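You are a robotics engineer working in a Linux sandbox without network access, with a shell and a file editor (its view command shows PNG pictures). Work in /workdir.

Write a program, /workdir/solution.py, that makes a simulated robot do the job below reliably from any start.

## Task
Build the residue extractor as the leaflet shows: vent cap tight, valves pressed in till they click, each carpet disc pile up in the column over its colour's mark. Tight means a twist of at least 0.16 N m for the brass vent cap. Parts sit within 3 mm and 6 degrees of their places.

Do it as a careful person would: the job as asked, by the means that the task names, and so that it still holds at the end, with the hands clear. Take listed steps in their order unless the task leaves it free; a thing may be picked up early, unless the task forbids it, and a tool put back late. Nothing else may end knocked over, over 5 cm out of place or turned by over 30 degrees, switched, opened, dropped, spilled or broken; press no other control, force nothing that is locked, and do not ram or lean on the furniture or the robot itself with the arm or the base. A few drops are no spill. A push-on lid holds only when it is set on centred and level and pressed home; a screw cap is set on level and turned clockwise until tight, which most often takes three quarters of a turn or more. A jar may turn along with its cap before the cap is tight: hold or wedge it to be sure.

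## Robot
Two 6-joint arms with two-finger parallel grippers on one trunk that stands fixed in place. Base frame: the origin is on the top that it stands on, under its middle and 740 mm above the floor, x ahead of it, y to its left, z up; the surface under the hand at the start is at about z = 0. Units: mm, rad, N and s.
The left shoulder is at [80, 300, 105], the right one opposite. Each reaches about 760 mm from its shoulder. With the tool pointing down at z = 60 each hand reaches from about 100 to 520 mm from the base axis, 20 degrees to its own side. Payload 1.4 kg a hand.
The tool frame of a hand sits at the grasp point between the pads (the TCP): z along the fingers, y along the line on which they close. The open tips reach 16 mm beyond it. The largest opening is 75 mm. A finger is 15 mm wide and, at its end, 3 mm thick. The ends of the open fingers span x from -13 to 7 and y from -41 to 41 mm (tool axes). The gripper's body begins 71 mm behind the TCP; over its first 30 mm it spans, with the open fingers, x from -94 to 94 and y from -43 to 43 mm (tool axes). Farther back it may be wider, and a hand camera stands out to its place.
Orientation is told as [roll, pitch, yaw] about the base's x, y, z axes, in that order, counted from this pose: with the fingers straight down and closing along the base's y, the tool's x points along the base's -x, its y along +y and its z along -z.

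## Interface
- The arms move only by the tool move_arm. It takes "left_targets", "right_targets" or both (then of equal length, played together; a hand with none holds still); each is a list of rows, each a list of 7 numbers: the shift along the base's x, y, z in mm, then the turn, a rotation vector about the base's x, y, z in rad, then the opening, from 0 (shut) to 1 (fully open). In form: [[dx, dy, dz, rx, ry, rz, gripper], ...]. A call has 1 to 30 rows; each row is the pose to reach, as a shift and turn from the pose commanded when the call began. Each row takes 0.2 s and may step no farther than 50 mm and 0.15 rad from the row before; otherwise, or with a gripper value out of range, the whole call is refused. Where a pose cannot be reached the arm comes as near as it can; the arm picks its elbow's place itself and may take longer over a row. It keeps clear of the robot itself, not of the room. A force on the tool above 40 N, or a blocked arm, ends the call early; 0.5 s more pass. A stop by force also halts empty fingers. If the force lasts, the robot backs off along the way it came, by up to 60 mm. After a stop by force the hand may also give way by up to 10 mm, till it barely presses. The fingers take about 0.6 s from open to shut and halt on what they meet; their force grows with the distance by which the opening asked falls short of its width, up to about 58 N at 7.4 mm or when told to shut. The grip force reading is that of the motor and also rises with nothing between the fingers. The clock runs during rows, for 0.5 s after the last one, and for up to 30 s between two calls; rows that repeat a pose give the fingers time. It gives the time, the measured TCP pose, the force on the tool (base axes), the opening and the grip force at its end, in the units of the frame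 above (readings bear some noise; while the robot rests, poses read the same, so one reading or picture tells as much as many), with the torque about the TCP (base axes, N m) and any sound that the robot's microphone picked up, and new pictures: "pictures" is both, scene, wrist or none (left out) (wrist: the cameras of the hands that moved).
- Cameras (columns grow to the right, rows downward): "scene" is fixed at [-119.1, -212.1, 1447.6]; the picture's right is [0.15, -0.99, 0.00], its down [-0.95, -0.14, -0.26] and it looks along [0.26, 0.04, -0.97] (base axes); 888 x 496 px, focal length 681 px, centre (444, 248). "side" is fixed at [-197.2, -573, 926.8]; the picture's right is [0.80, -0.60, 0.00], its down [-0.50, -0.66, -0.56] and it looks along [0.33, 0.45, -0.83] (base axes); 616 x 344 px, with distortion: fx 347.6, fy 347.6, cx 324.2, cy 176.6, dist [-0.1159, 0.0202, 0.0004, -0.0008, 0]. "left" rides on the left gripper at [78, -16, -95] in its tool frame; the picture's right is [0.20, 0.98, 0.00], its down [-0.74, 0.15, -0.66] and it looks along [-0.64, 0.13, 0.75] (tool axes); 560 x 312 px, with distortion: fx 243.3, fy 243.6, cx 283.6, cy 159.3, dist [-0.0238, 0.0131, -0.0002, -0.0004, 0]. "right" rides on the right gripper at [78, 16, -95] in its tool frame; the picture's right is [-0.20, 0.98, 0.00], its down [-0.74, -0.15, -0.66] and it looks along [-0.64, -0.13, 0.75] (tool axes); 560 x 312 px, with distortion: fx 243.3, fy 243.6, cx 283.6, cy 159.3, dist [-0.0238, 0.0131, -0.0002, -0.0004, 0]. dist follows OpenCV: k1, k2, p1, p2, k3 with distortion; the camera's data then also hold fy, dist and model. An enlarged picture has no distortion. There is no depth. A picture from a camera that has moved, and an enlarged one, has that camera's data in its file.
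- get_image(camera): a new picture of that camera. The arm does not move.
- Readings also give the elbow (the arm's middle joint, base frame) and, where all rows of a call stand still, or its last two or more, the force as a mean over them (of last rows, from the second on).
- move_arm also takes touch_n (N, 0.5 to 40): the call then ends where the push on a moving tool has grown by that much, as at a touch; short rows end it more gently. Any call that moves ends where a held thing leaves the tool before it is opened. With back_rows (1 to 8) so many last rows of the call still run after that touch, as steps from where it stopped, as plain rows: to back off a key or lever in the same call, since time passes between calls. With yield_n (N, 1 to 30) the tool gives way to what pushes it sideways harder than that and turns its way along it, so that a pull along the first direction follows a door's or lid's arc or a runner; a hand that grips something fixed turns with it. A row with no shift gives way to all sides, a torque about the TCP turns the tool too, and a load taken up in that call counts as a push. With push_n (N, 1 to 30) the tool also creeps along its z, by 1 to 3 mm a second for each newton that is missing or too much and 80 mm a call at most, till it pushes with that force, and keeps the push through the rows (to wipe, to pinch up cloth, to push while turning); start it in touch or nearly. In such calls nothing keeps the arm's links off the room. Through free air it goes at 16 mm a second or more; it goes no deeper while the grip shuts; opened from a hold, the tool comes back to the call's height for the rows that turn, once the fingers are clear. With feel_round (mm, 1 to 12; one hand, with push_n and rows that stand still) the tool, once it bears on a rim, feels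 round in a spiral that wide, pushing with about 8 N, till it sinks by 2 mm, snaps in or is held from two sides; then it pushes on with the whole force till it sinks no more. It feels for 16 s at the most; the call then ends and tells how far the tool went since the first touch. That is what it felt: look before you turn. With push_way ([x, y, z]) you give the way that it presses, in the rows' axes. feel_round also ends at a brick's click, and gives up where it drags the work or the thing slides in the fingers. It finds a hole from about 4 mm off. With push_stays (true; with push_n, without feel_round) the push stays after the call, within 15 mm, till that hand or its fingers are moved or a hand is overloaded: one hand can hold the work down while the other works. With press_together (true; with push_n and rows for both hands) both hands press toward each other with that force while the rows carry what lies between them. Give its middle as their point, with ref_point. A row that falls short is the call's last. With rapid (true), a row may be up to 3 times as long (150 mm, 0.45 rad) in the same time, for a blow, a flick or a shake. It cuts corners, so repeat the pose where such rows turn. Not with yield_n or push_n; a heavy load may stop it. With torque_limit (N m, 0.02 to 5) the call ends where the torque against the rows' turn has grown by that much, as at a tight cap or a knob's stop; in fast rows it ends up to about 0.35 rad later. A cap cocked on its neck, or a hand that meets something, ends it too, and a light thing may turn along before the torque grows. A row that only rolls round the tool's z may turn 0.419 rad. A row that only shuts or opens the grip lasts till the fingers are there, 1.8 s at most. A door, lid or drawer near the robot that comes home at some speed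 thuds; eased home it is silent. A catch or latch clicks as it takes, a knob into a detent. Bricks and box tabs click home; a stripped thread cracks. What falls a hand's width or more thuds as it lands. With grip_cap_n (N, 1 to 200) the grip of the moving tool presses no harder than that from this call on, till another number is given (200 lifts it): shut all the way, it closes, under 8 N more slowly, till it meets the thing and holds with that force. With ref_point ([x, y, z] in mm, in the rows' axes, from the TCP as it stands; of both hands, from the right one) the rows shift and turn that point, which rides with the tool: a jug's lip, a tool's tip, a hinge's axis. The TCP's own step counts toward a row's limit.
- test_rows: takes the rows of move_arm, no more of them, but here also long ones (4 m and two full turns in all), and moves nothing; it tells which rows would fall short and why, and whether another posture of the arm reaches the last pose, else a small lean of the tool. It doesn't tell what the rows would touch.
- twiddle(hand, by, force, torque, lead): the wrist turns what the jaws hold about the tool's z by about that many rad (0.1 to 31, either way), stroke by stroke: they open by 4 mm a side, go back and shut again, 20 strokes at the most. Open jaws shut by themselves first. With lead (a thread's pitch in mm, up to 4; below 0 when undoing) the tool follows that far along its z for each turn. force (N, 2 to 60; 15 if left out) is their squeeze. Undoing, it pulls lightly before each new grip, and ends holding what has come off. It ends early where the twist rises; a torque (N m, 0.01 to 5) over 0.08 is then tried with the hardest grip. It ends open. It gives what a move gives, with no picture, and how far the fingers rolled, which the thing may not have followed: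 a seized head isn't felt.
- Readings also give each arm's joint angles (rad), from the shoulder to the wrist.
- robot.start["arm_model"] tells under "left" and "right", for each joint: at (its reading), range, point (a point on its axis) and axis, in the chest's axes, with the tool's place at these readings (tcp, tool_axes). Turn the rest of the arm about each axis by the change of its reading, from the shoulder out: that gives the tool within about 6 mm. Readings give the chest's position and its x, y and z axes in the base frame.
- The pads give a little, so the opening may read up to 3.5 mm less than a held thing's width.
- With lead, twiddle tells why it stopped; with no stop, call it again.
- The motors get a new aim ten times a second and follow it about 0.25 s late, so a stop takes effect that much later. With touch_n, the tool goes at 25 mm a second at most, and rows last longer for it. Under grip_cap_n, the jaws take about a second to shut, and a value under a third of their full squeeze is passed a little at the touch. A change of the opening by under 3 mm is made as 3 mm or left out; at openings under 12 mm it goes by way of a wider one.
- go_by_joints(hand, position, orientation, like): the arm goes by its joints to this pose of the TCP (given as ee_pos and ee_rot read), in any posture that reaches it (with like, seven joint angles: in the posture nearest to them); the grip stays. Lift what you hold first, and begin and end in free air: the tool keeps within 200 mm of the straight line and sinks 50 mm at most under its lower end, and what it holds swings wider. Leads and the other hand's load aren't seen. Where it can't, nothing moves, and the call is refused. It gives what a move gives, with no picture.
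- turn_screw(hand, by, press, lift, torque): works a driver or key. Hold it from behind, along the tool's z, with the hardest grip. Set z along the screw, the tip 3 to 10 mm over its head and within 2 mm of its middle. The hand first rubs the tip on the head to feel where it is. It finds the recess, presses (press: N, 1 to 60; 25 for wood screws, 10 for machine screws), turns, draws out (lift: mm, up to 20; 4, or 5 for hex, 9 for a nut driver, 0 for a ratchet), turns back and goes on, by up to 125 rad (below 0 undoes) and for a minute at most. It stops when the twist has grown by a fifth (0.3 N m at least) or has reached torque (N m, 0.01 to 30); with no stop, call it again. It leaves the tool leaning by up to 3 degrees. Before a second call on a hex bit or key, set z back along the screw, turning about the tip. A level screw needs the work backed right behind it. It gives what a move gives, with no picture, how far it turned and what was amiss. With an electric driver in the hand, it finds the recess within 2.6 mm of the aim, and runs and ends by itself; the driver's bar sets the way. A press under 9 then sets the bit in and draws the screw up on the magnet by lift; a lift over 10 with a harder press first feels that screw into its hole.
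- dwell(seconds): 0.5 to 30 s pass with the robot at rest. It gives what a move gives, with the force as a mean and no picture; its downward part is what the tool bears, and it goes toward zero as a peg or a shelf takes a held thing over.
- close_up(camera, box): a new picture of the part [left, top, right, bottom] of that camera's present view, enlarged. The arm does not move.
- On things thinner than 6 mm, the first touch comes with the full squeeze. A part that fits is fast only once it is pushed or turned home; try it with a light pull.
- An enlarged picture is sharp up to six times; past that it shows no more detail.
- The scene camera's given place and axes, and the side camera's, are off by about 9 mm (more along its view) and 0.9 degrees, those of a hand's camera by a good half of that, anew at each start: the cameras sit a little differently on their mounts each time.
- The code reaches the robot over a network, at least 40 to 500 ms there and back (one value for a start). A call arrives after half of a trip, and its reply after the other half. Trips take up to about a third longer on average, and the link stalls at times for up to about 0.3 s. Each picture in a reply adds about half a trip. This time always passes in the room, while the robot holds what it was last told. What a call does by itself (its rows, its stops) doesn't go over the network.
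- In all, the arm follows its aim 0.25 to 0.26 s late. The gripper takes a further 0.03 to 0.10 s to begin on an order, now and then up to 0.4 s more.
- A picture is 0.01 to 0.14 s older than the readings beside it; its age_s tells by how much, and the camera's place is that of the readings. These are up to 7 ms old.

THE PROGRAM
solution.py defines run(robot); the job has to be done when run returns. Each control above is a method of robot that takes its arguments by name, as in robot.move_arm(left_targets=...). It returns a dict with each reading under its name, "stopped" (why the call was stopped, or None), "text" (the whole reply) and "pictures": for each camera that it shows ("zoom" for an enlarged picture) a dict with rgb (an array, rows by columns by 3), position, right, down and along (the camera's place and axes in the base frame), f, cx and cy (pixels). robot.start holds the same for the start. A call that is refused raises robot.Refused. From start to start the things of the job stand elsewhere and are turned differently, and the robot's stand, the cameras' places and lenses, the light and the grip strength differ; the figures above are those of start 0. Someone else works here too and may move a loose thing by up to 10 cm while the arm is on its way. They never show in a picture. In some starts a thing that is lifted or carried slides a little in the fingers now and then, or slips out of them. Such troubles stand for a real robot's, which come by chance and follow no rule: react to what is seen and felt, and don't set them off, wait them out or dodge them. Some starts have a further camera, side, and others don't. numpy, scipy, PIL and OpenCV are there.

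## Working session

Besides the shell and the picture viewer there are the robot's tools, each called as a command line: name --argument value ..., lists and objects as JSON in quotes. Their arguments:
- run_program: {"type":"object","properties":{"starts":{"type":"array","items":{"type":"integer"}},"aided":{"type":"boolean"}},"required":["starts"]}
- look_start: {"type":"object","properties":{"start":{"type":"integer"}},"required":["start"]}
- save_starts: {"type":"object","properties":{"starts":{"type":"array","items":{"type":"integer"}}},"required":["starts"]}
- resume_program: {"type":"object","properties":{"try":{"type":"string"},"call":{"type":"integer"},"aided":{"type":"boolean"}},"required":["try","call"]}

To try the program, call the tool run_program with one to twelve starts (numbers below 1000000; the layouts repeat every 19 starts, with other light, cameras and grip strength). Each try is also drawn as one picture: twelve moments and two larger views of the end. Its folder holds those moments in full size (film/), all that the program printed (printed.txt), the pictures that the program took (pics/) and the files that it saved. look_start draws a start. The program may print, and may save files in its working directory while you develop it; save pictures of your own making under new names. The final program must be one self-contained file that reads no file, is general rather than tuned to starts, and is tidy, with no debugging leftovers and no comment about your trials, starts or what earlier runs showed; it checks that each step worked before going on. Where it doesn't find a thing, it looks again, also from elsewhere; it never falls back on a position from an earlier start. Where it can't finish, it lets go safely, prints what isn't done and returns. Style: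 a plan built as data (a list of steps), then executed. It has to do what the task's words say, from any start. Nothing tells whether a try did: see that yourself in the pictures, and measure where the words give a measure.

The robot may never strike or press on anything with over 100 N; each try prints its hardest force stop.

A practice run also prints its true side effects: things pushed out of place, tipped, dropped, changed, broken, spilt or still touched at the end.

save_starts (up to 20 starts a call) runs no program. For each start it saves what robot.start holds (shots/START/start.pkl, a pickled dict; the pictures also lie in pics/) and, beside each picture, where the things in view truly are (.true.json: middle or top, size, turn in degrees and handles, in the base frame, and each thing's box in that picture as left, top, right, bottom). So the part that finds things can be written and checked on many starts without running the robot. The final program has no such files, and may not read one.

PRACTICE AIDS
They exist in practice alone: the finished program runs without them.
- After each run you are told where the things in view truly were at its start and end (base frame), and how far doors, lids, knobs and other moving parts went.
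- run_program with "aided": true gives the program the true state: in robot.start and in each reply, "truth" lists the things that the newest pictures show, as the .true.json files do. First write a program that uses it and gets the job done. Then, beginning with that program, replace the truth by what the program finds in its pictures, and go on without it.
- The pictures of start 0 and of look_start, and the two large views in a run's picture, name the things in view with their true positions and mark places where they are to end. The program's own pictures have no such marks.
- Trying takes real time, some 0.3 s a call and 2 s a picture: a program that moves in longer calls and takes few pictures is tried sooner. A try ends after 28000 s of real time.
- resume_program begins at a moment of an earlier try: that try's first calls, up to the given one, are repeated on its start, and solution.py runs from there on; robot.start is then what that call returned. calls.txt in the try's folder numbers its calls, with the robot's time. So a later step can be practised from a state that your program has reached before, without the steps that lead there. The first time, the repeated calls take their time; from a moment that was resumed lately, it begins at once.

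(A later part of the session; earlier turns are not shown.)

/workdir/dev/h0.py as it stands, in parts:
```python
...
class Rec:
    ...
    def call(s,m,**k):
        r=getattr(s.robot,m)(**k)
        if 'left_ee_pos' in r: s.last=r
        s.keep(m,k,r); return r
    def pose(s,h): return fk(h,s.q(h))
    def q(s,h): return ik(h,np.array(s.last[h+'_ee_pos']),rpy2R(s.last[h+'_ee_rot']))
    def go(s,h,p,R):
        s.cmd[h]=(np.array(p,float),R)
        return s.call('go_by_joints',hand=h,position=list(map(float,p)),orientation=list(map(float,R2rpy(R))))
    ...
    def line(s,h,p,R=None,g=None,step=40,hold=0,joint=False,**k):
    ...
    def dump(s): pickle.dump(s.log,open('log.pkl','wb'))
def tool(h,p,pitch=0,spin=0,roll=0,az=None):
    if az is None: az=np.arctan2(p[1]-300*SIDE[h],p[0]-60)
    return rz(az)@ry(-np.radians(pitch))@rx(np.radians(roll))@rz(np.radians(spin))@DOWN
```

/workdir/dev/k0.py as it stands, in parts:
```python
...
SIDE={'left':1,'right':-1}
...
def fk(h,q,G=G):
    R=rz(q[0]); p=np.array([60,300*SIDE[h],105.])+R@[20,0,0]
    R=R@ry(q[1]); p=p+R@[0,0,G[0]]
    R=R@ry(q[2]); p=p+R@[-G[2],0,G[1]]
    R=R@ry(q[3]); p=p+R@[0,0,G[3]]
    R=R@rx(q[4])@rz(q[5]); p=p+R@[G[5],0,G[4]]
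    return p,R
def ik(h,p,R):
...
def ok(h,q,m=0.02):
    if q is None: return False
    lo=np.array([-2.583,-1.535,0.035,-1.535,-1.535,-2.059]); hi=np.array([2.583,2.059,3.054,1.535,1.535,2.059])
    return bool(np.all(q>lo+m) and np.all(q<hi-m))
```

run_program --starts '[0,19,38]' --aided true

```text
start 0: the program ran to its end; ended at 91 s after 36 calls; force stops 0; side effects: none; picture: runs/003_start0/film.png
truly, at the start (base frame, mm): orange vial rack middle [435.0, -8.0, 31.0], turned -83.0 degrees; white extractor lid middle [452.0, -270.0, 21.0], turned -80.0 degrees; collecting vial middle [157.0, -217.0, 28.0], turned -144.0 degrees; filter column middle [489.0, 264.0, 34.0], turned -159.0 degrees; blue carpet disc middle [206.0, -507.0, 7.0], turned -50.0 degrees; collecting vial middle [134.0, -425.0, 28.0], turned 143.0 degrees; filter column middle [402.0, 263.0, 34.0], turned 126.0 degrees; yellow carpet disc middle [401.0, -402.0, 10.0], turned -180.0 degrees; collecting vial middle [139.0, -99.0, 28.0], turned 180.0 degrees; filter column middle [222.0, 36.0, 34.0], turned -166.0 degrees; red carpet disc middle [454.0, -411.0, 7.0], turned -65.0 degrees; collecting vial middle [244.0, -337.0, 28.0], turned -111.0 degrees; filter column middle [95.0, 114.0, 34.0], turned 6.0 degrees; green carpet disc middle [420.0, -458.0, 7.0], turned 37.0 degrees; teal flow valve middle [179.0, -35.0, 10.0], turned -144.0 degrees; teal flow valve middle [318.0, 69.0, 10.0], turned -85.0 degrees
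truly, at the end (base frame, mm): orange vial rack middle [435.0, -8.0, 31.0], turned -83.0 degrees; white extractor lid middle [452.0, -270.0, 21.0], turned -80.0 degrees; collecting vial middle [157.0, -217.0, 28.0], turned -144.0 degrees; filter column middle [489.0, 264.0, 34.0], turned -159.0 degrees; blue carpet disc middle [206.0, -507.0, 7.0], turned -50.0 degrees; collecting vial middle [134.0, -425.0, 28.0], turned 143.0 degrees; filter column middle [402.0, 263.0, 34.0], turned 126.0 degrees; yellow carpet disc middle [401.0, -402.0, 10.0], turned -180.0 degrees; collecting vial middle [139.0, -99.0, 28.0], turned 180.0 degrees; filter column middle [222.0, 36.0, 34.0], turned -166.0 degrees; red carpet disc middle [454.0, -411.0, 7.0], turned -65.0 degrees; collecting vial middle [244.0, -337.0, 28.0], turned -111.0 degrees; filter column middle [95.0, 114.0, 34.0], turned 6.0 degrees; green carpet disc middle [420.0, -458.0, 7.0], turned 37.0 degrees; teal flow valve middle [179.0, -35.0, 10.0], turned -144.0 degrees; teal flow valve middle [318.0, 69.0, 10.0], turned -85.0 degrees
10. ] [ 0.002  0.029  0.003  0.001 -0.013 -0.015] [2.6, -0.2, -0.3] [0.09, -0.02, 0.08] 33.5
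right [ 3.4 -4.8 -3. ] [-0.011  0.023 -0.019  0.02   0.014 -0.016] [4.0, -0.5, 3.4] [-0.14, 0.03, 0.03] 36.4
right [-3.5 -9.5 -1.8] [-0.007 -0.012  0.011  0.022  0.017  0.017] [-3.8, -2.7, -0.1] [-0.16, 0.06, -0.04] 41.1
right [  1.7   1.3 -11.3] [-0.011  0.021  0.017 -0.016 -0.023 -0.018] [0.4, -1.6, -3.9] [0.07, -0.02, 0.11] 44.3
right [ 0.  -2.7 -0.3] [ 0.002 -0.02   0.025 -0.019  0.023  0.013] [-6.1, -2.4, -4.7] [-0.03, -0.1, -0.08] 46.7
right [5.9 5.3 1.5] [ 0.002  0.018 -0.02  -0.011 -0.021 -0.018] [3.2, 1.4, 3.2] [0.1, -0.02, 0.11] 50.2
right [-9.  -0.7 -0.7] [ 0.006 -0.02   0.028  0.008  0.018  0.012] [-6.2, 1.2, -2.6] [-0.05, 0.06, -0.03] 53.1
left [-2.  -1.6  1.4] [ 0.001 -0.019  0.024 -0.022  0.02   0.013] [-6.2, 4.1, -4.5] [-0.14, -0.04, -0.08] 58.3
left [-0.1  0.3  3. ] [-0.006 -0.025  0.025 -0.023 -0.021 -0.009] [-9.5, 3.8, -6.0] [0.04, -0.11, 0.08] 60.5
left [-1.5 -1.2 -1.2] [ 0.008  0.021 -0.023  0.028  0.023 -0.011] [4.4, -1.9, 3.1] [-0.05, 0.17, -0.01] 63.8
left [ 3.   2.7 -0.8] [ 0.004 -0.016  0.025 -0.026 -0.021 -0.016] [-2.9, 4.5, -3.8] [-0.08, -0.14, 0.12] 67.4
left [-0.7 -3.  -3.1] [-0.001 -0.014  0.023 -0.026  0.019  0.01 ] [-4.0, 3.8, -4.6] [-0.17, 0.01, -0.04] 70.1
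left [-3.2  2.3  9. ] [-0.008 -0.015 -0.018  0.028 -0.024 -0.012] [-0.9, -0.8, 3.0] [0.09, 0.06, 0.11] 72.5
left [ 7.6 -9.2  0.6] [-0.006  0.026 -0.021 -0.024  0.021  0.011] [4.9, -2.9, 1.8] [-0.11, -0.11, -0.08] 76.6
left [3.9 2.9 2.2] [ 0.005 -0.025  0.029 -0.031 -0.021 -0.019] [-8.4, 5.6, -5.3] [-0.02, -0.16, 0.11] 79.5
left [ 6.9 -6.5  1.3] [ 0.006  0.019 -0.022 -0.018  0.017 -0.018] [4.2, -1.3, 2.7] [-0.12, 0.01, 0.04] 82.6
left [-3.3 -1.3  1.9] [-0.    -0.02   0.019 -0.019  0.021 -0.017] [-5.9, 9.3, -5.5] [-0.19, 0.02, 0.01] 85.2
left [ 0.4  1.6 -2.1] [-0.007  0.024 -0.021  0.03  -0.02   0.008] [1.6, -5.6, 2.3] [0.15, 0.01, 0.0] 87.5
left [-0.5  1.6 -0.5] [-0.005 -0.024  0.031 -0.029 -0.021  0.013] [-8.3, 2.2, -6.3] [0.07, -0.22, -0.02] 91.8
left [-1.6 -2.1  4.2] [ 0.004 -0.02   0.018 -0.023  0.022 -0.012] [-4.0, 6.4, -6.0] [-0.15, 0.06, 0.03] 95.5
left [-1.9  0.7 -2.9] [ 0.006  0.016 -0.01   0.019  0.021  0.012] [3.5, -4.1, 3.2] [0.06, 0.13, -0.1] 97.8
left [  3.2   1.1 -10. ] [-0.006  0.018  0.022 -0.023 -0.02   0.012] [-0.5, -0.8, -4.5] [0.04, -0.14, -0.02] 100.9
left [-2.1  1.9  8.8] [-0.008 -0.014 -0.02   0.028 -0.025 -0.013] [-0.2, -0.4, 3.1] [0.09, 0.1, 0.07] 104.1

start 19: the program ran to its end; ended at 97 s after 36 calls; force stops 0; side effects: none; picture: runs/003_start19/film.png
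truly, at the start (base frame, mm): orange vial rack middle [435.0, -8.0, 31.0], turned -83.0 degrees; white extractor lid middle [452.0, -270.0, 21.0], turned -80.0 degrees; collecting vial middle [157.0, -217.0, 28.0], turned -144.0 degrees; filter column middle [489.0, 264.0, 34.0], turned -159.0 degrees; blue carpet disc middle [206.0, -507.0, 7.0], turned -50.0 degrees; collecting vial middle [134.0, -425.0, 28.0], turned 143.0 degrees; filter column middle [402.0, 263.0, 34.0], turned 126.0 degrees; yellow carpet disc middle [401.0, -402.0, 10.0], turned -180.0 degrees; collecting vial middle [139.0, -99.0, 28.0], turned 180.0 degrees; filter column middle [222.0, 36.0, 34.0], turned -166.0 degrees; red carpet disc middle [454.0, -411.0, 7.0], turned -65.0 degrees; collecting vial middle [244.0, -337.0, 28.0], turned -111.0 degrees; filter column middle [95.0, 114.0, 34.0], turned 6.0 degrees; green carpet disc middle [420.0, -458.0, 7.0], turned 37.0 degrees; teal flow valve middle [179.0, -35.0, 10.0], turned -144.0 degrees; teal flow valve middle [318.0, 69.0, 10.0], turned -85.0 degrees
truly, at the end (base frame, mm): orange vial rack middle [435.0, -8.0, 31.0], turned -83.0 degrees; white extractor lid middle [452.0, -270.0, 21.0], turned -80.0 degrees; collecting vial middle [157.0, -217.0, 28.0], turned -144.0 degrees; filter column middle [489.0, 264.0, 34.0], turned -159.0 degrees; blue carpet disc middle [206.0, -507.0, 7.0], turned -50.0 degrees; collecting vial middle [134.0, -425.0, 28.0], turned 143.0 degrees; filter column middle [402.0, 263.0, 34.0], turned 126.0 degrees; yellow carpet disc middle [401.0, -402.0, 10.0], turned -180.0 degrees; collecting vial middle [139.0, -99.0, 28.0], turned 180.0 degrees; filter column middle [222.0, 36.0,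 34.0], turned -166.0 degrees; red carpet disc middle [454.0, -411.0, 7.0], turned -65.0 degrees; collecting vial middle [244.0, -337.0, 28.0], turned -111.0 degrees; filter column middle [95.0, 114.0, 34.0], turned 6.0 degrees; green carpet disc middle [420.0, -458.0, 7.0], turned 37.0 degrees; teal flow valve middle [179.0, -35.0, 10.0], turned -144.0 degrees; teal flow valve middle [318.0, 69.0, 10.0], turned -85.0 degrees
8  2.9 -8. ] [ 0.002  0.021  0.006 -0.003 -0.017 -0.013] [5.7, 0.2, 2.7] [0.07, 0.03, 0.07] 34.2
right [ 2.5 -4.3 -3.5] [-0.008  0.019 -0.012  0.016  0.015 -0.011] [5.5, -0.8, 3.2] [-0.08, 0.01, 0.01] 37.2
right [-4.6 -9.7 -1.3] [-0.007 -0.015  0.012  0.025  0.016  0.013] [-4.5, -3.0, -2.7] [-0.09, 0.02, -0.05] 41.9
right [  3.    3.4 -11.5] [-0.009  0.026  0.014 -0.022 -0.019 -0.017] [1.3, 0.8, -2.4] [0.12, -0.03, 0.07] 45.3
right [ 0.5 -2.6  1.4] [-0.001 -0.022  0.023 -0.019  0.018  0.013] [-7.5, -2.9, -3.5] [-0.04, -0.07, -0.05] 47.7
right [6.8 5.5 2.7] [ 0.004  0.017 -0.022 -0.013 -0.018 -0.018] [3.6, 1.0, 3.1] [0.08, -0.02, 0.1] 51.4
right [-9.  -1.1 -1.2] [ 0.003 -0.017  0.026  0.01   0.016  0.011] [-6.7, 1.1, -3.6] [-0.1, 0.07, -0.05] 54.2
left [-1.2 -1.   2.6] [ 0.003 -0.018  0.017 -0.017  0.019  0.014] [-7.1, 4.4, -5.1] [-0.1, -0.05, -0.08] 59.0
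left [-0.9  0.5  3.5] [-0.007 -0.025  0.023 -0.018 -0.021 -0.009] [-8.5, 2.1, -5.6] [0.06, -0.12, 0.07] 61.6
left [-3.3 -1.3 -1.6] [ 0.004  0.012 -0.013  0.024  0.022 -0.016] [4.2, -3.0, 3.6] [-0.04, 0.18, -0.01] 64.8
left [ 2.5  3.  -0.6] [ 0.003 -0.016  0.024 -0.023 -0.02  -0.014] [-2.2, 5.2, -4.5] [-0.09, -0.15, 0.06] 67.9
left [-1.4 -3.6 -3.5] [-0.004 -0.015  0.026 -0.026  0.019  0.007] [-4.9, 3.7, -4.5] [-0.13, -0.02, -0.06] 71.2
left [-1.3  1.3  9.2] [-0.007 -0.009 -0.025  0.027 -0.023 -0.011] [0.7, -1.5, 3.2] [0.12, 0.09, 0.11] 73.8
left [ 6.8 -8.9  0.4] [-0.005  0.024 -0.017 -0.024  0.025  0.013] [5.1, -2.9, 2.7] [-0.09, -0.08, -0.13] 77.5
left [5.1 2.  2.9] [ 0.004 -0.016  0.012 -0.023 -0.022 -0.013] [-8.5, 5.1, -5.6] [0.02, -0.11, 0.11] 81.2
left [ 5.6 -5.2  1.2] [ 0.01   0.011 -0.015 -0.018  0.023 -0.011] [4.3, -2.2, 3.4] [-0.15, 0.0, 0.04] 84.0
left [-3.8 -1.7 -0.7] [-0.002 -0.027  0.042 -0.036  0.019 -0.017] [-1.9, 5.5, -4.7] [-0.19, 0.03, 0.04] 87.4
left [-0.6  0.6 -1. ] [-0.012  0.02  -0.021  0.029 -0.023  0.004] [2.8, -4.8, 3.0] [0.18, -0.05, -0.03] 90.5
left [0.  2.  0.8] [-0.004 -0.019  0.017 -0.018 -0.021  0.017] [-7.4, 2.4, -5.4] [0.04, -0.14, 0.0] 94.8
left [-1.7 -2.3  2. ] [ 0.002 -0.02   0.027 -0.03   0.02  -0.011] [-4.5, 5.3, -5.1] [-0.15, 0.04, 0.0] 98.8
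left [-1.5  1.4 -1.8] [ 0.009  0.017 -0.016  0.026  0.023  0.011] [4.1, -3.5, 2.6] [0.08, 0.13, -0.05] 101.7
left [  3.3   0.3 -10.4] [-0.011  0.017  0.025 -0.028 -0.024  0.01 ] [-0.1, -0.3, -4.4] [0.04, -0.13, -0.02] 104.8
left [-2.3  1.8  8.5] [-0.006 -0.008 -0.026  0.035 -0.019 -0.01 ] [-0.6, -2.0, 3.1] [0.08, 0.12, 0.11] 107.8

start 38: the program ran to its end; ended at 93 s after 36 calls; force stops 0; side effects: none; picture: runs/003_start38/film.png
truly, at the start (base frame, mm): orange vial rack middle [435.0, -8.0, 31.0], turned -83.0 degrees; white extractor lid middle [452.0, -270.0, 21.0], turned -80.0 degrees; collecting vial middle [157.0, -217.0, 28.0], turned -144.0 degrees; filter column middle [489.0, 264.0, 34.0], turned -159.0 degrees; blue carpet disc middle [206.0, -507.0, 7.0], turned -50.0 degrees; collecting vial middle [134.0, -425.0, 28.0], turned 143.0 degrees; filter column middle [402.0, 263.0, 34.0], turned 126.0 degrees; yellow carpet disc middle [401.0, -402.0, 10.0], turned -180.0 degrees; collecting vial middle [139.0, -99.0, 28.0], turned 180.0 degrees; filter column middle [222.0, 36.0, 34.0], turned -166.0 degrees; red carpet disc middle [454.0, -411.0, 7.0], turned -65.0 degrees; collecting vial middle [244.0, -337.0, 28.0], turned -111.0 degrees; filter column middle [95.0, 114.0, 34.0], turned 6.0 degrees; green carpet disc middle [420.0, -458.0, 7.0], turned 37.0 degrees; teal flow valve middle [179.0, -35.0, 10.0], turned -144.0 degrees; teal flow valve middle [318.0, 69.0, 10.0], turned -85.0 degrees
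truly, at the end (base frame, mm): orange vial rack middle [435.0, -8.0, 31.0], turned -83.0 degrees; white extractor lid middle [452.0, -270.0, 21.0], turned -80.0 degrees; collecting vial middle [157.0, -217.0, 28.0], turned -144.0 degrees; filter column middle [489.0, 264.0, 34.0], turned -159.0 degrees; blue carpet disc middle [206.0, -507.0, 7.0], turned -50.0 degrees; collecting vial middle [134.0, -425.0, 28.0], turned 143.0 degrees; filter column middle [402.0, 263.0, 34.0], turned 126.0 degrees; yellow carpet disc middle [401.0, -402.0, 10.0], turned -180.0 degrees; collecting vial middle [139.0, -99.0, 28.0], turned 180.0 degrees; filter column middle [222.0, 36.0, 34.0], turned -166.0 degrees; red carpet disc middle [454.0, -411.0, 7.0], turned -65.0 degrees; collecting vial middle [244.0, -337.0, 28.0], turned -111.0 degrees; filter column middle [95.0, 114.0, 34.0], turned 6.0 degrees; green carpet disc middle [420.0, -458.0, 7.0], turned 37.0 degrees; teal flow valve middle [179.0, -35.0, 10.0], turned -144.0 degrees; teal flow valve middle [318.0, 69.0, 10.0], turned -85.0 degrees
.8   2.3 -10.5] [ 0.002  0.031  0.003 -0.001 -0.013 -0.018] [2.1, -0.1, -2.7] [0.09, -0.06, 0.11] 32.2
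right [ 3.8 -4.9 -3. ] [-0.009  0.026 -0.022  0.022  0.018 -0.016] [3.9, -0.2, 2.8] [-0.15, 0.05, 0.01] 35.1
right [-4.2 -9.2 -1.9] [-0.005 -0.018  0.02   0.013  0.018  0.017] [-5.2, -3.2, -1.1] [-0.14, 0.07, -0.11] 40.3
right [  1.7   1.7 -11.5] [-0.008  0.024  0.015 -0.014 -0.019 -0.017] [1.6, 0.9, -2.1] [0.08, 0.03, 0.1] 44.0
right [ 0.6 -1.6  1.9] [ 0.002 -0.019  0.017 -0.016  0.018  0.013] [-6.7, -2.1, -4.1] [0.0, -0.11, -0.08] 46.7
right [5.8 5.7 1.9] [ 0.004  0.017 -0.019 -0.011 -0.021 -0.015] [3.6, 2.1, 3.3] [0.07, -0.03, 0.09] 50.2
right [-8.5  1.  -1. ] [ 0.01  -0.013  0.021  0.013  0.018  0.018] [-5.3, 0.1, -2.9] [-0.08, 0.02, -0.08] 53.0
left [-3.8 -4.3  1. ] [-0.008 -0.025  0.035 -0.031  0.017  0.006] [-7.2, 5.1, -4.4] [-0.11, -0.06, -0.11] 59.0
left [-0.7 -0.3  2.2] [-0.009 -0.026  0.029 -0.025 -0.024 -0.013] [-8.6, 3.7, -6.1] [0.02, -0.13, 0.07] 61.3
left [-3.  -0.7 -2. ] [ 0.008  0.013 -0.013  0.024  0.026 -0.011] [4.0, -2.0, 2.5] [-0.02, 0.14, 0.02] 64.7
left [ 2.4  2.6 -0.9] [ 0.004 -0.013  0.022 -0.021 -0.016 -0.014] [-2.7, 4.3, -3.9] [-0.08, -0.11, 0.09] 68.0
left [-0.4 -3.  -1.4] [-0.001 -0.012  0.014 -0.019  0.019  0.012] [-4.6, 4.2, -4.8] [-0.12, -0.02, -0.08] 70.8
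left [-3.9  3.1  9.8] [-0.006 -0.022 -0.012  0.026 -0.021 -0.012] [1.0, -0.5, 3.9] [0.13, 0.1, 0.09] 73.3
left [ 7.2 -9.8  1. ] [-0.009  0.027 -0.023 -0.021  0.019  0.014] [3.6, -2.9, 2.5] [-0.1, -0.06, -0.09] 77.2
left [3.2 3.6 0.2] [ 0.004 -0.027  0.041 -0.037 -0.021 -0.011] [-7.5, 4.6, -3.6] [0.02, -0.12, 0.09] 80.5
left [ 5.8 -6.7 -0.8] [ 0.007  0.014 -0.01  -0.025  0.025 -0.012] [3.5, -1.2, 2.7] [-0.18, -0.02, 0.03] 83.6
left [-2.  -2.1  2.3] [ 0.001 -0.009  0.    -0.008  0.02  -0.011] [-3.2, 6.3, -4.7] [-0.2, 0.03, 0.02] 87.2
left [-0.   0.5 -1.4] [-0.009  0.022 -0.022  0.029 -0.018  0.01 ] [2.6, -4.6, 2.3] [0.18, 0.02, -0.01] 89.5
left [-0.1  0.7  0.4] [-0.007 -0.021  0.023 -0.026 -0.022  0.014] [-7.6, 1.7, -4.4] [0.06, -0.17, 0.0] 94.7
left [-1.4 -1.2  3.6] [ 0.005 -0.021  0.022 -0.024  0.02  -0.011] [-5.3, 6.5, -6.4] [-0.17, 0.0, 0.04] 98.4
left [-2.8 -0.1 -1.2] [ 0.002  0.018 -0.02   0.029  0.02   0.008] [4.3, -3.7, 2.5] [0.06, 0.15, -0.06] 101.2
left [  3.1   0.9 -10.3] [-0.006  0.017  0.024 -0.026 -0.018  0.015] [0.2, 0.8, -4.1] [0.05, -0.13, -0.02] 104.5
left [-3.5  1.7  7. ] [-0.01  -0.021 -0.006  0.018 -0.026 -0.019] [0.3, -1.4, 3.8] [0.1, 0.1, 0.11] 107.4
```

```bash
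cd /workdir; ls runs; cat runs/003_start0/printed.txt
```

```text
002_start0
003_start0
003_start19
003_start38
/workdir/runs/003_start0 2
time_s: 1.1
left_ee_pos: [373.7, 247.3, 176.9]
left_ee_rot: [-0.028, -0.337, -0.14]
left_force: [3.7, -1.2, 4.6]
left_moment: [-0.09, 0.14, 0.02]
left_opening: 74.9
left_finger_force: 0.1
left_joint angles: [0.152, 0.047, 0.0, 1.566, 1.19, 1.546, 0.012]
left_elbow: [91.9, 294.9, 369.2]
right_ee_pos: [399.5, -292.3, 123.0]
right_ee_rot: [0.019, 0.009, -0.007]
right_force: [-0.1, -1.0, -0.7]
right_moment: [-0.02, 0.0, 0.0]
right_opening: 74.9
right_finger_force: 0.2
right_joint angles: [0.01, 0.449, 0.0, 1.285, 1.417, 1.552, 0.017]
right_elbow: [194.0, -299.1, 343.2]
chest position: [0.0, -0.1, 105.1]
chest axes: [[1.0, 0.0, 0.0], [0.0, 1.0, 0.0], [0.0, 0.0, 1.0]]
time_s: 2.1
left_ee_pos: [376.3, 247.1, 175.3]
left_ee_rot: [-0.028, -0.347, -0.14]
left_force: [1.8, -1.2, 2.2]
left_moment: [-0.1, 0.11, 0.01]
left_opening: 74.9
left_finger_force: 0.0
left_joint angles: [0.152, 0.047, 0.0, 1.574, 1.173, 1.546, 0.012]
left_elbow: [91.9, 294.9, 369.2]
right_ee_pos: [373.3, -249.1, 175.2]
right_ee_rot: [0.019, -0.332, 0.138]
right_force: [2.5, 0.8, 4.2]
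right_moment: [0.05, 0.13, -0.09]
right_opening: 74.9
right_finger_force: 0.0
right_joint angles: [0.152, 0.049, 0.0, 1.571, 1.19, 1.557, 0.014]
right_elbow: [93.1, -295.1, 369.1]
chest position: [0.0, -0.1, 105.1]
chest axes: [[1.0, 0.0, 0.0], [0.0, 1.0, 0.0], [0.0, 0.0, 1.0]]
t 2.5652506351470947
right [4.3 0.1 5.9] [ 0.008 -0.02  -0.005 -0.017  0.015  0.011] [-2.1, 1.1, 0.4] [-0.07, -0.07, -0.05] 5.9
right [-1.4  2.1 -4. ] [-0.     0.021 -0.016  0.023 -0.021 -0.011] [4.0, 4.7, 3.0] [-0.05, 0.13, 0.06] 9.0
right [ 5.7 -0.9 -3.8] [ 0.006  0.015  0.    -0.019  0.021 -0.014] [4.0, 1.8, 0.6] [-0.09, -0.13, 0.02] 12.3
right [-3.3 -0.6 -3.6] [ 0.007  0.013 -0.005  0.022  0.014  0.008] [1.0, 2.9, 0.9] [-0.07, 0.06, -0.07] 14.8
right [-1.7 -0.8  7.2] [-0.008 -0.011 -0.019  0.023 -0.016 -0.014] [-0.8, -0.6, 2.3] [0.04, 0.12, 0.08] 17.3
right [ 0.4 -1.3 -2.2] [ 0.008  0.021 -0.017  0.017  0.018 -0.014] [4.0, -0.2, 3.2] [-0.09, 0.08, 0.02] 20.8
right [7.  1.  2.6] [-0.007  0.015 -0.018 -0.014 -0.02  -0.015] [4.3, -1.2, 2.7] [0.04, -0.03, 0.07] 23.6
right [-5.7  0.9 -3.5] [ 0.008 -0.016  0.023  0.     0.018  0.015] [-3.9, 2.1, -2.9] [-0.06, 0.09, -0.04] 26.4
right [ 0.5 -2.9  1. ] [-0.001 -0.022  0.023 -0.019  0.017  0.016] [-5.9, -3.3, -5.2] [-0.05, -0.09, -0.06] 30.6
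right [  1.1   2.4 -10. ] [ 0.002  0.029  0.003  0.001 -0.013 -0.015] [2.6, -0.2, -0.3] [0.09, -0.02, 0.08] 33.5
right [ 3.4 -4.8 -3. ] [-0.011  0.023 -0.019  0.02   0.014 -0.016] [4.0, -0.5, 3.4] [-0.14, 0.03, 0.03] 36.4
right [-3.5 -9.5 -1.8] [-0.007 -0.012  0.011  0.022  0.017  0.017] [-3.8, -2.7, -0.1] [-0.16, 0.06, -0.04] 41.1
right [  1.7   1.3 -11.3] [-0.011  0.021  0.017 -0.016 -0.023 -0.018] [0.4, -1.6, -3.9] [0.07, -0.02, 0.11] 44.3
right [ 0.  -2.7 -0.3] [ 0.002 -0.02   0.025 -0.019  0.023  0.013] [-6.1, -2.4, -4.7] [-0.03, -0.1, -0.08] 46.7
right [5.9 5.3 1.5] [ 0.002  0.018 -0.02  -0.011 -0.021 -0.018] [3.2, 1.4, 3.2] [0.1, -0.02, 0.11] 50.2
right [-9.  -0.7 -0.7] [ 0.006 -0.02   0.028  0.008  0.018  0.012] [-6.2, 1.2, -2.6] [-0.05, 0.06, -0.03] 53.1
left [-2.  -1.6  1.4] [ 0.001 -0.019  0.024 -0.022  0.02   0.013] [-6.2, 4.1, -4.5] [-0.14, -0.04, -0.08] 58.3
left [-0.1  0.3  3. ] [-0.006 -0.025  0.025 -0.023 -0.021 -0.009] [-9.5, 3.8, -6.0] [0.04, -0.11, 0.08] 60.5
left [-1.5 -1.2 -1.2] [ 0.008  0.021 -0.023  0.028  0.023 -0.011] [4.4, -1.9, 3.1] [-0.05, 0.17, -0.01] 63.8
left [ 3.   2.7 -0.8] [ 0.004 -0.016  0.025 -0.026 -0.021 -0.016] [-2.9, 4.5, -3.8] [-0.08, -0.14, 0.12] 67.4
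left [-0.7 -3.  -3.1] [-0.001 -0.014  0.023 -0.026  0.019  0.01 ] [-4.0, 3.8, -4.6] [-0.17, 0.01, -0.04] 70.1
left [-3.2  2.3  9. ] [-0.008 -0.015 -0.018  0.028 -0.024 -0.012] [-0.9, -0.8, 3.0] [0.09, 0.06, 0.11] 72.5
left [ 7.6 -9.2  0.6] [-0.006  0.026 -0.021 -0.024  0.021  0.011] [4.9, -2.9, 1.8] [-0.11, -0.11, -0.08] 76.6
left [3.9 2.9 2.2] [ 0.005 -0.025  0.029 -0.031 -0.021 -0.019] [-8.4, 5.6, -5.3] [-0.02, -0.16, 0.11] 79.5
left [ 6.9 -6.5  1.3] [ 0.006  0.019 -0.022 -0.018  0.017 -0.018] [4.2, -1.3, 2.7] [-0.12, 0.01, 0.04] 82.6
left [-3.3 -1.3  1.9] [-0.    -0.02   0.019 -0.019  0.021 -0.017] [-5.9, 9.3, -5.5] [-0.19, 0.02, 0.01] 85.2
left [ 0.4  1.6 -2.1] [-0.007  0.024 -0.021  0.03  -0.02   0.008] [1.6, -5.6, 2.3] [0.15, 0.01, 0.0] 87.5
left [-0.5  1.6 -0.5] [-0.005 -0.024  0.031 -0.029 -0.021  0.013] [-8.3, 2.2, -6.3] [0.07, -0.22, -0.02] 91.8
left [-1.6 -2.1  4.2] [ 0.004 -0.02   0.018 -0.023  0.022 -0.012] [-4.0, 6.4, -6.0] [-0.15, 0.06, 0.03] 95.5
left [-1.9  0.7 -2.9] [ 0.006  0.016 -0.01   0.019  0.021  0.012] [3.5, -4.1, 3.2] [0.06, 0.13, -0.1] 97.8
left [  3.2   1.1 -10. ] [-0.006  0.018  0.022 -0.023 -0.02   0.012] [-0.5, -0.8, -4.5] [0.04, -0.14, -0.02] 100.9
left [-2.1  1.9  8.8] [-0.008 -0.014 -0.02   0.028 -0.025 -0.013] [-0.2, -0.4, 3.1] [0.09, 0.1, 0.07] 104.1
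```

```bash
cd /workdir/dev; cat > u.py <<'E'
import pickle,cv2,numpy as np,glob
def load(run):
    L=pickle.load(open(f'/workdir/runs/{run}/log.pkl','rb'))
    return L
def img(p): return cv2.imdecode(p['rgb'],1) if p['rgb'].ndim!=3 else np.ascontiguousarray(p['rgb'][:,:,::-1])
def sheet(ims,n,name='a',w=None):
    if w: ims=[cv2.resize(i,(w,int(round(w*ims[0].shape[0]/ims[0].shape[1]))),interpolation=cv2.INTER_AREA if w<i.shape[1] else cv2.INTER_CUBIC) for i in ims]
    ims=list(ims)+[np.zeros_like(ims[0])]*(-len(ims)%n)
    cv2.imwrite(f'/workdir/v/{name}.png',np.vstack([np.hstack(ims[i:i+n]) for i in range(0,len(ims),n)]))
E
python3 -c "
from u import *
L=load('003_start0')
P=[img(p) for m,k,r,c in L[3:] for p in r['pictures'].values()]
sheet(P[0:6]+P[16:22],3)
print(L[5][2]['truth'][:3]); print(L[5][2]['text'][-600:]); print(L[5][2].keys())
"
```

```text
[{'name': 'orange vial rack', 'centre': [435.0, -8.0, 31.0], 'size': [178.0, 60.0, 62.0], 'yaw': -83.0, 'tilt': 0, 'foot_top_z': [0.0, 62.0]}, {'name': 'white extractor lid', 'centre': [452.0, -270.0, 21.0], 'size': [192.0, 74.0, 41.0], 'yaw': -80.0, 'tilt': 0, 'foot_top_z': [0.0, 41.0]}, {'name': 'collecting vial', 'centre': [157.0, -217.0, 28.0], 'size': [22.0, 22.0, 56.0], 'yaw': -144.0, 'tilt': 0, 'foot_top_z': [0.0, 56.0]}]
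ger_force: 0.1
left_joint angles: [0.152, 0.047, 0.0, 1.578, 1.171, 1.548, 0.012]
left_elbow: [91.9, 294.9, 369.2]
right_ee_pos: [300.7, -237.2, 133.0]
right_ee_rot: [0.04, -0.099, 0.763]
right_force: [4.0, 1.8, 0.6]
right_mean force: [2.75, 1.28, 0.02]
right_moment: [-0.09, -0.13, 0.02]
right_opening: 74.9
right_finger_force: 0.0
right_joint angles: [0.283, -0.003, 0.0, 1.785, 1.292, 1.491, -0.48]
right_elbow: [77.9, -295.1, 369.1]
right joints allow a turn about the tool's z of: [2.618, -1.571]
chest position: [0.0, -0.1, 105.1]
chest axes: [[1.0, 0.0, 0.0], [0.0, 1.0, 0.0], [0.0, 0.0, 1.0]]
dict_keys(['stopped', 'text', 'time_s', 'left_ee_pos', 'left_ee_rot', 'left_force', 'left_mean force', 'left_moment', 'left_opening', 'left_finger_force', 'left_joint angles', 'left_elbow', 'right_ee_pos', 'right_ee_rot', 'right_force', 'right_mean force', 'right_moment', 'right_opening', 'right_finger_force', 'right_joint angles', 'right_elbow', "right joints allow a turn about the tool's z of", 'chest position', 'chest axes', 'truth', 'pictures'])
```

View /workdir/v/a.png

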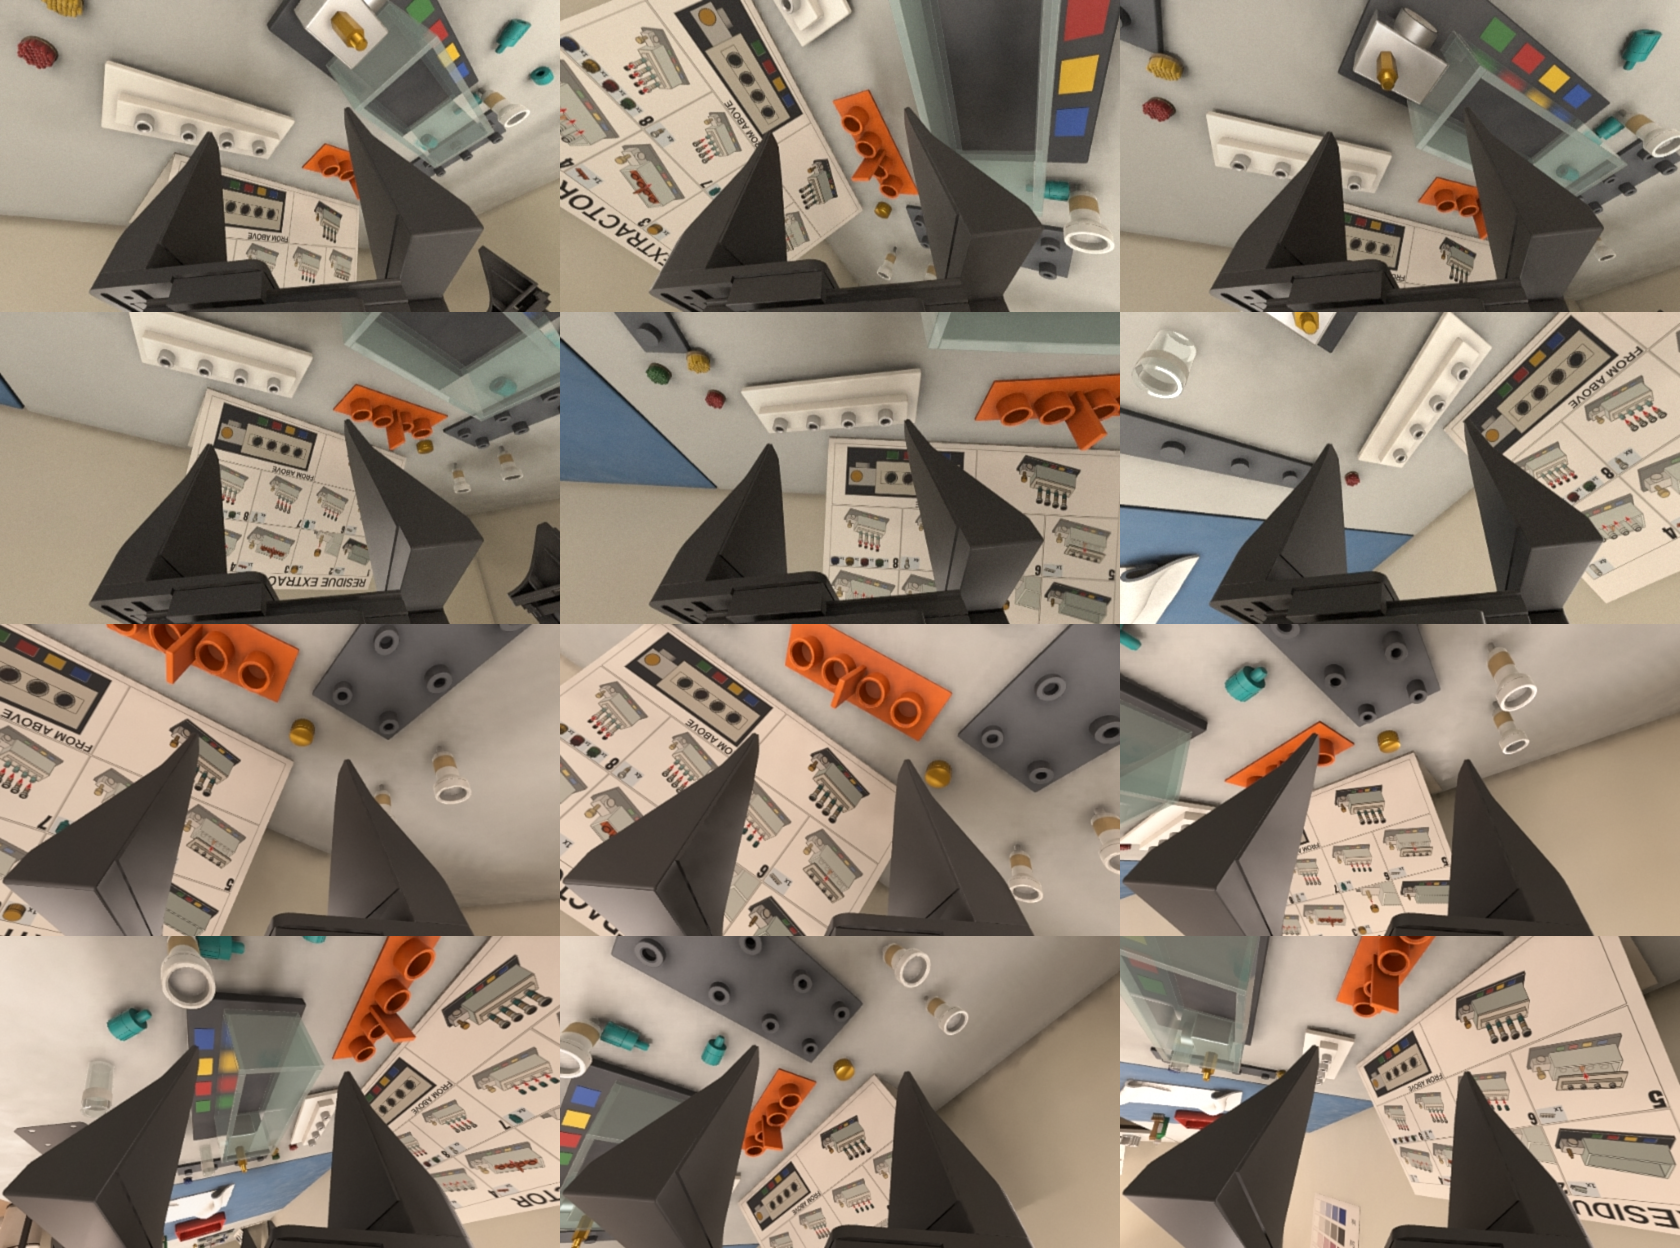

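```bash
cd /workdir/dev; cat >> h0.py <<'E'
CAMP={'left':np.array([78,-16,-95.]),'right':np.array([78,16,-95.])}
def _camR(h):
    s=SIDE[h]; r=np.array([.2027*s,.9792,0]); a=np.array([-.643,.1331*s,.7543]); a-=r*(a@r); a/=np.linalg.norm(a); return np.c_[r,np.cross(a,r),a]
CAMR={h:_camR(h) for h in SIDE}
def proj(pic,X):
    R=np.array([pic['right'],pic['down'],pic['along']]); c=(np.asarray(X,float)-pic['position'])@R.T
    return c[...,:2]/c[...,2:]*pic['f']+[pic['cx'],pic['cy']]
HULL=np.array([[x,y,z] for x,y,z in [(0,41,16),(0,-41,16),(-94,50,-71),(-94,-50,-71),(100,40,-71),(100,-40,-71),(100,0,-110),(-94,0,-170)]])
def look(h,X,dist,rng,az=None,el=None,zmin=95,n=20000,near=None):
    best=None
    for _ in range(n):
        a=rng.uniform(-np.pi,np.pi) if az is None else np.radians(az+rng.uniform(-15,15)); e=np.radians(rng.uniform(25,80) if el is None else el+rng.uniform(-8,8))
        d=-np.array([np.cos(e)*np.cos(a),np.cos(e)*np.sin(a),np.sin(e)]); C=X-d*dist
        v=np.array([rng.uniform(-.6,.6),rng.uniform(-.45,-.25),1]); v=CAMR[h]@v/np.linalg.norm(v)
        R=Rot.from_rotvec(d*rng.uniform(-np.pi,np.pi)).as_matrix()@Rot.align_vectors([d],[v])[0].as_matrix()
        p=C-R@CAMP[h]; q=ik(h,p,R)
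        if not ok(h,q,.08): continue
        H=HULL@R.T+p
        if H[:,2].min()<zmin or H[:,0].max()>520 or np.hypot(H[:,0],H[:,1]).min()<130 or np.hypot(H[:,0]-60,H[:,1]-300*SIDE[h]).min()<110: continue
        c=abs(q[4])+abs(q[5])*.5
        if best is None or c<best[0]: best=(c,p,R)
        if c<.6: break
    return best and best[1:]
def zoomat(r,cam,X,rad):
    if cam in SIDE:
        p,R=r.pose(cam); M=R@CAMR[cam]; pic=dict(position=p+R@CAMP[cam],right=M[:,0],down=M[:,1],along=M[:,2],f=243.3,cx=283.6,cy=159.3); W,H=560,312
    else: pic=r.robot.start['pictures'][cam]; H,W=pic['rgb'].shape[:2]
    u=proj(pic,X); s=rad*pic['f']/((X-pic['position'])@pic['along'])
    b=[max(0,u[0]-s*1.79),max(0,u[1]-s),min(W,u[0]+s*1.79),min(H,u[1]+s)]
    return r.call('close_up',camera=cam,box=[float(x) for x in b])
def safe(r,h,p,R):
    a=ik(h,*r.cmd[h]); b=ik(h,p,R)
    if min((HULL@fk(h,a+(b-a)*t)[1].T+fk(h,a+(b-a)*t)[0])[:,2].min() for t in np.linspace(0,1,10))<92:
        m=(a+b)/2; m=np.array([m[0],-0.05,1.65,1.15,0,m[5]]); r.line(h,*fk(h,m),joint=True)
    return r.line(h,p,R,joint=True,hold=2,pictures='wrist')
E
cat > ../solution.py <<'E'
import sys,os,time; sys.path.insert(0,'/workdir/dev')
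from h0 import *
def run(robot):
    r=Rec(robot); rng=np.random.default_rng(0); f=open('out.txt','w')
    try:
        for h in SIDE:
            p=[300,520*SIDE[h],170]; r.go(h,[380,300*SIDE[h],170],tool(h,[380,300*SIDE[h],170],20)); r.line(h,p,tool(h,p,20),joint=True)
        for x in range(300,640,110):
            for y in range(130,330,60): r.call('close_up',camera='scene',box=[x,y,x+148,y+83])
        T={'right':[('vial',[244,-337,28],50),('disc',[420,-458,7],25),('disc',[401,-402,10],25),('lid',[452,-270,21],70),('stub',[292,-238,60],45),('tank',[290,-110,40],80),('vial',[157,-217,28],50)],
           'left':[('valve',[318,69,10],32),('column',[402,263,34],50),('cap',[455,130,8],32),('rack',[435,-8,31],70),('plate',[310,165,8],70)]}
        for h in ('right','left'):
            for name,X,rad in T[h]:
                X=np.array(X,float)
                for el in (35,70):
                    for dist in (170,210,260):
                        a=look(h,X,dist,rng,el=el,n=2500)
                        if a: break
                    if not a: print('none',name,el,file=f); continue
                    safe(r,h,*a); zoomat(r,h,X,rad); print(name,el,dist,len(r.log)-1,file=f)
            p=[300,520*SIDE[h],170]; safe(r,h,np.array(p),tool(h,p,20))
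    finally: r.dump()
E
```

```text
(no output)
```

run_program --starts '[0]' --aided true

```text
start 0: the program ran to its end; ended at 96 s after 72 calls; force stops 0; side effects: none; picture: runs/004_start0/film.png
truly, at the start (base frame, mm): orange vial rack middle [435.0, -8.0, 31.0], turned -83.0 degrees; white extractor lid middle [452.0, -270.0, 21.0], turned -80.0 degrees; collecting vial middle [157.0, -217.0, 28.0], turned -144.0 degrees; filter column middle [489.0, 264.0, 34.0], turned -159.0 degrees; blue carpet disc middle [206.0, -507.0, 7.0], turned -50.0 degrees; collecting vial middle [134.0, -425.0, 28.0], turned 143.0 degrees; filter column middle [402.0, 263.0, 34.0], turned 126.0 degrees; yellow carpet disc middle [401.0, -402.0, 10.0], turned -180.0 degrees; collecting vial middle [139.0, -99.0, 28.0], turned 180.0 degrees; filter column middle [222.0, 36.0, 34.0], turned -166.0 degrees; red carpet disc middle [454.0, -411.0, 7.0], turned -65.0 degrees; collecting vial middle [244.0, -337.0, 28.0], turned -111.0 degrees; filter column middle [95.0, 114.0, 34.0], turned 6.0 degrees; green carpet disc middle [420.0, -458.0, 7.0], turned 37.0 degrees; teal flow valve middle [179.0, -35.0, 10.0], turned -144.0 degrees; teal flow valve middle [318.0, 69.0, 10.0], turned -85.0 degrees
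truly, at the end (base frame, mm): orange vial rack middle [435.0, -8.0, 31.0], turned -83.0 degrees; white extractor lid middle [452.0, -270.0, 21.0], turned -80.0 degrees; collecting vial middle [157.0, -217.0, 28.0], turned -144.0 degrees; filter column middle [489.0, 264.0, 34.0], turned -159.0 degrees; blue carpet disc middle [206.0, -507.0, 7.0], turned -50.0 degrees; collecting vial middle [134.0, -425.0, 28.0], turned 143.0 degrees; filter column middle [402.0, 263.0, 34.0], turned 126.0 degrees; yellow carpet disc middle [401.0, -402.0, 10.0], turned -180.0 degrees; collecting vial middle [139.0, -99.0, 28.0], turned 180.0 degrees; filter column middle [222.0, 36.0, 34.0], turned -166.0 degrees; red carpet disc middle [454.0, -411.0, 7.0], turned -65.0 degrees; collecting vial middle [244.0, -337.0, 28.0], turned -111.0 degrees; filter column middle [95.0, 114.0, 34.0], turned 6.0 degrees; green carpet disc middle [420.0, -458.0, 7.0], turned 37.0 degrees; teal flow valve middle [179.0, -35.0, 10.0], turned -144.0 degrees; teal flow valve middle [318.0, 69.0, 10.0], turned -85.0 degrees
```

```bash
cd /workdir/dev; cat ../runs/004_start0/out.txt; python3 -c "
from u import *
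L=load('004_start0')
P=[img(r['pictures']['zoom']) for m,k,r,c in L if m=='close_up' and k['camera']!='scene']
print(P[0].shape)
sheet(P[:12],3,'a'); sheet(P[12:],3,'b')
"
```

```text
vial 35 210 22
vial 70 210 24
disc 35 260 26
disc 70 210 28
disc 35 210 30
disc 70 210 32
lid 35 210 34
lid 70 210 36
stub 35 170 38
stub 70 170 40
tank 35 170 43
tank 70 210 46
vial 35 210 48
vial 70 210 50
valve 35 260 53
valve 70 210 55
column 35 210 57
column 70 210 59
cap 35 260 61
cap 70 210 63
rack 35 210 65
rack 70 210 67
plate 35 210 69
plate 70 210 71
(312, 560, 3)
```

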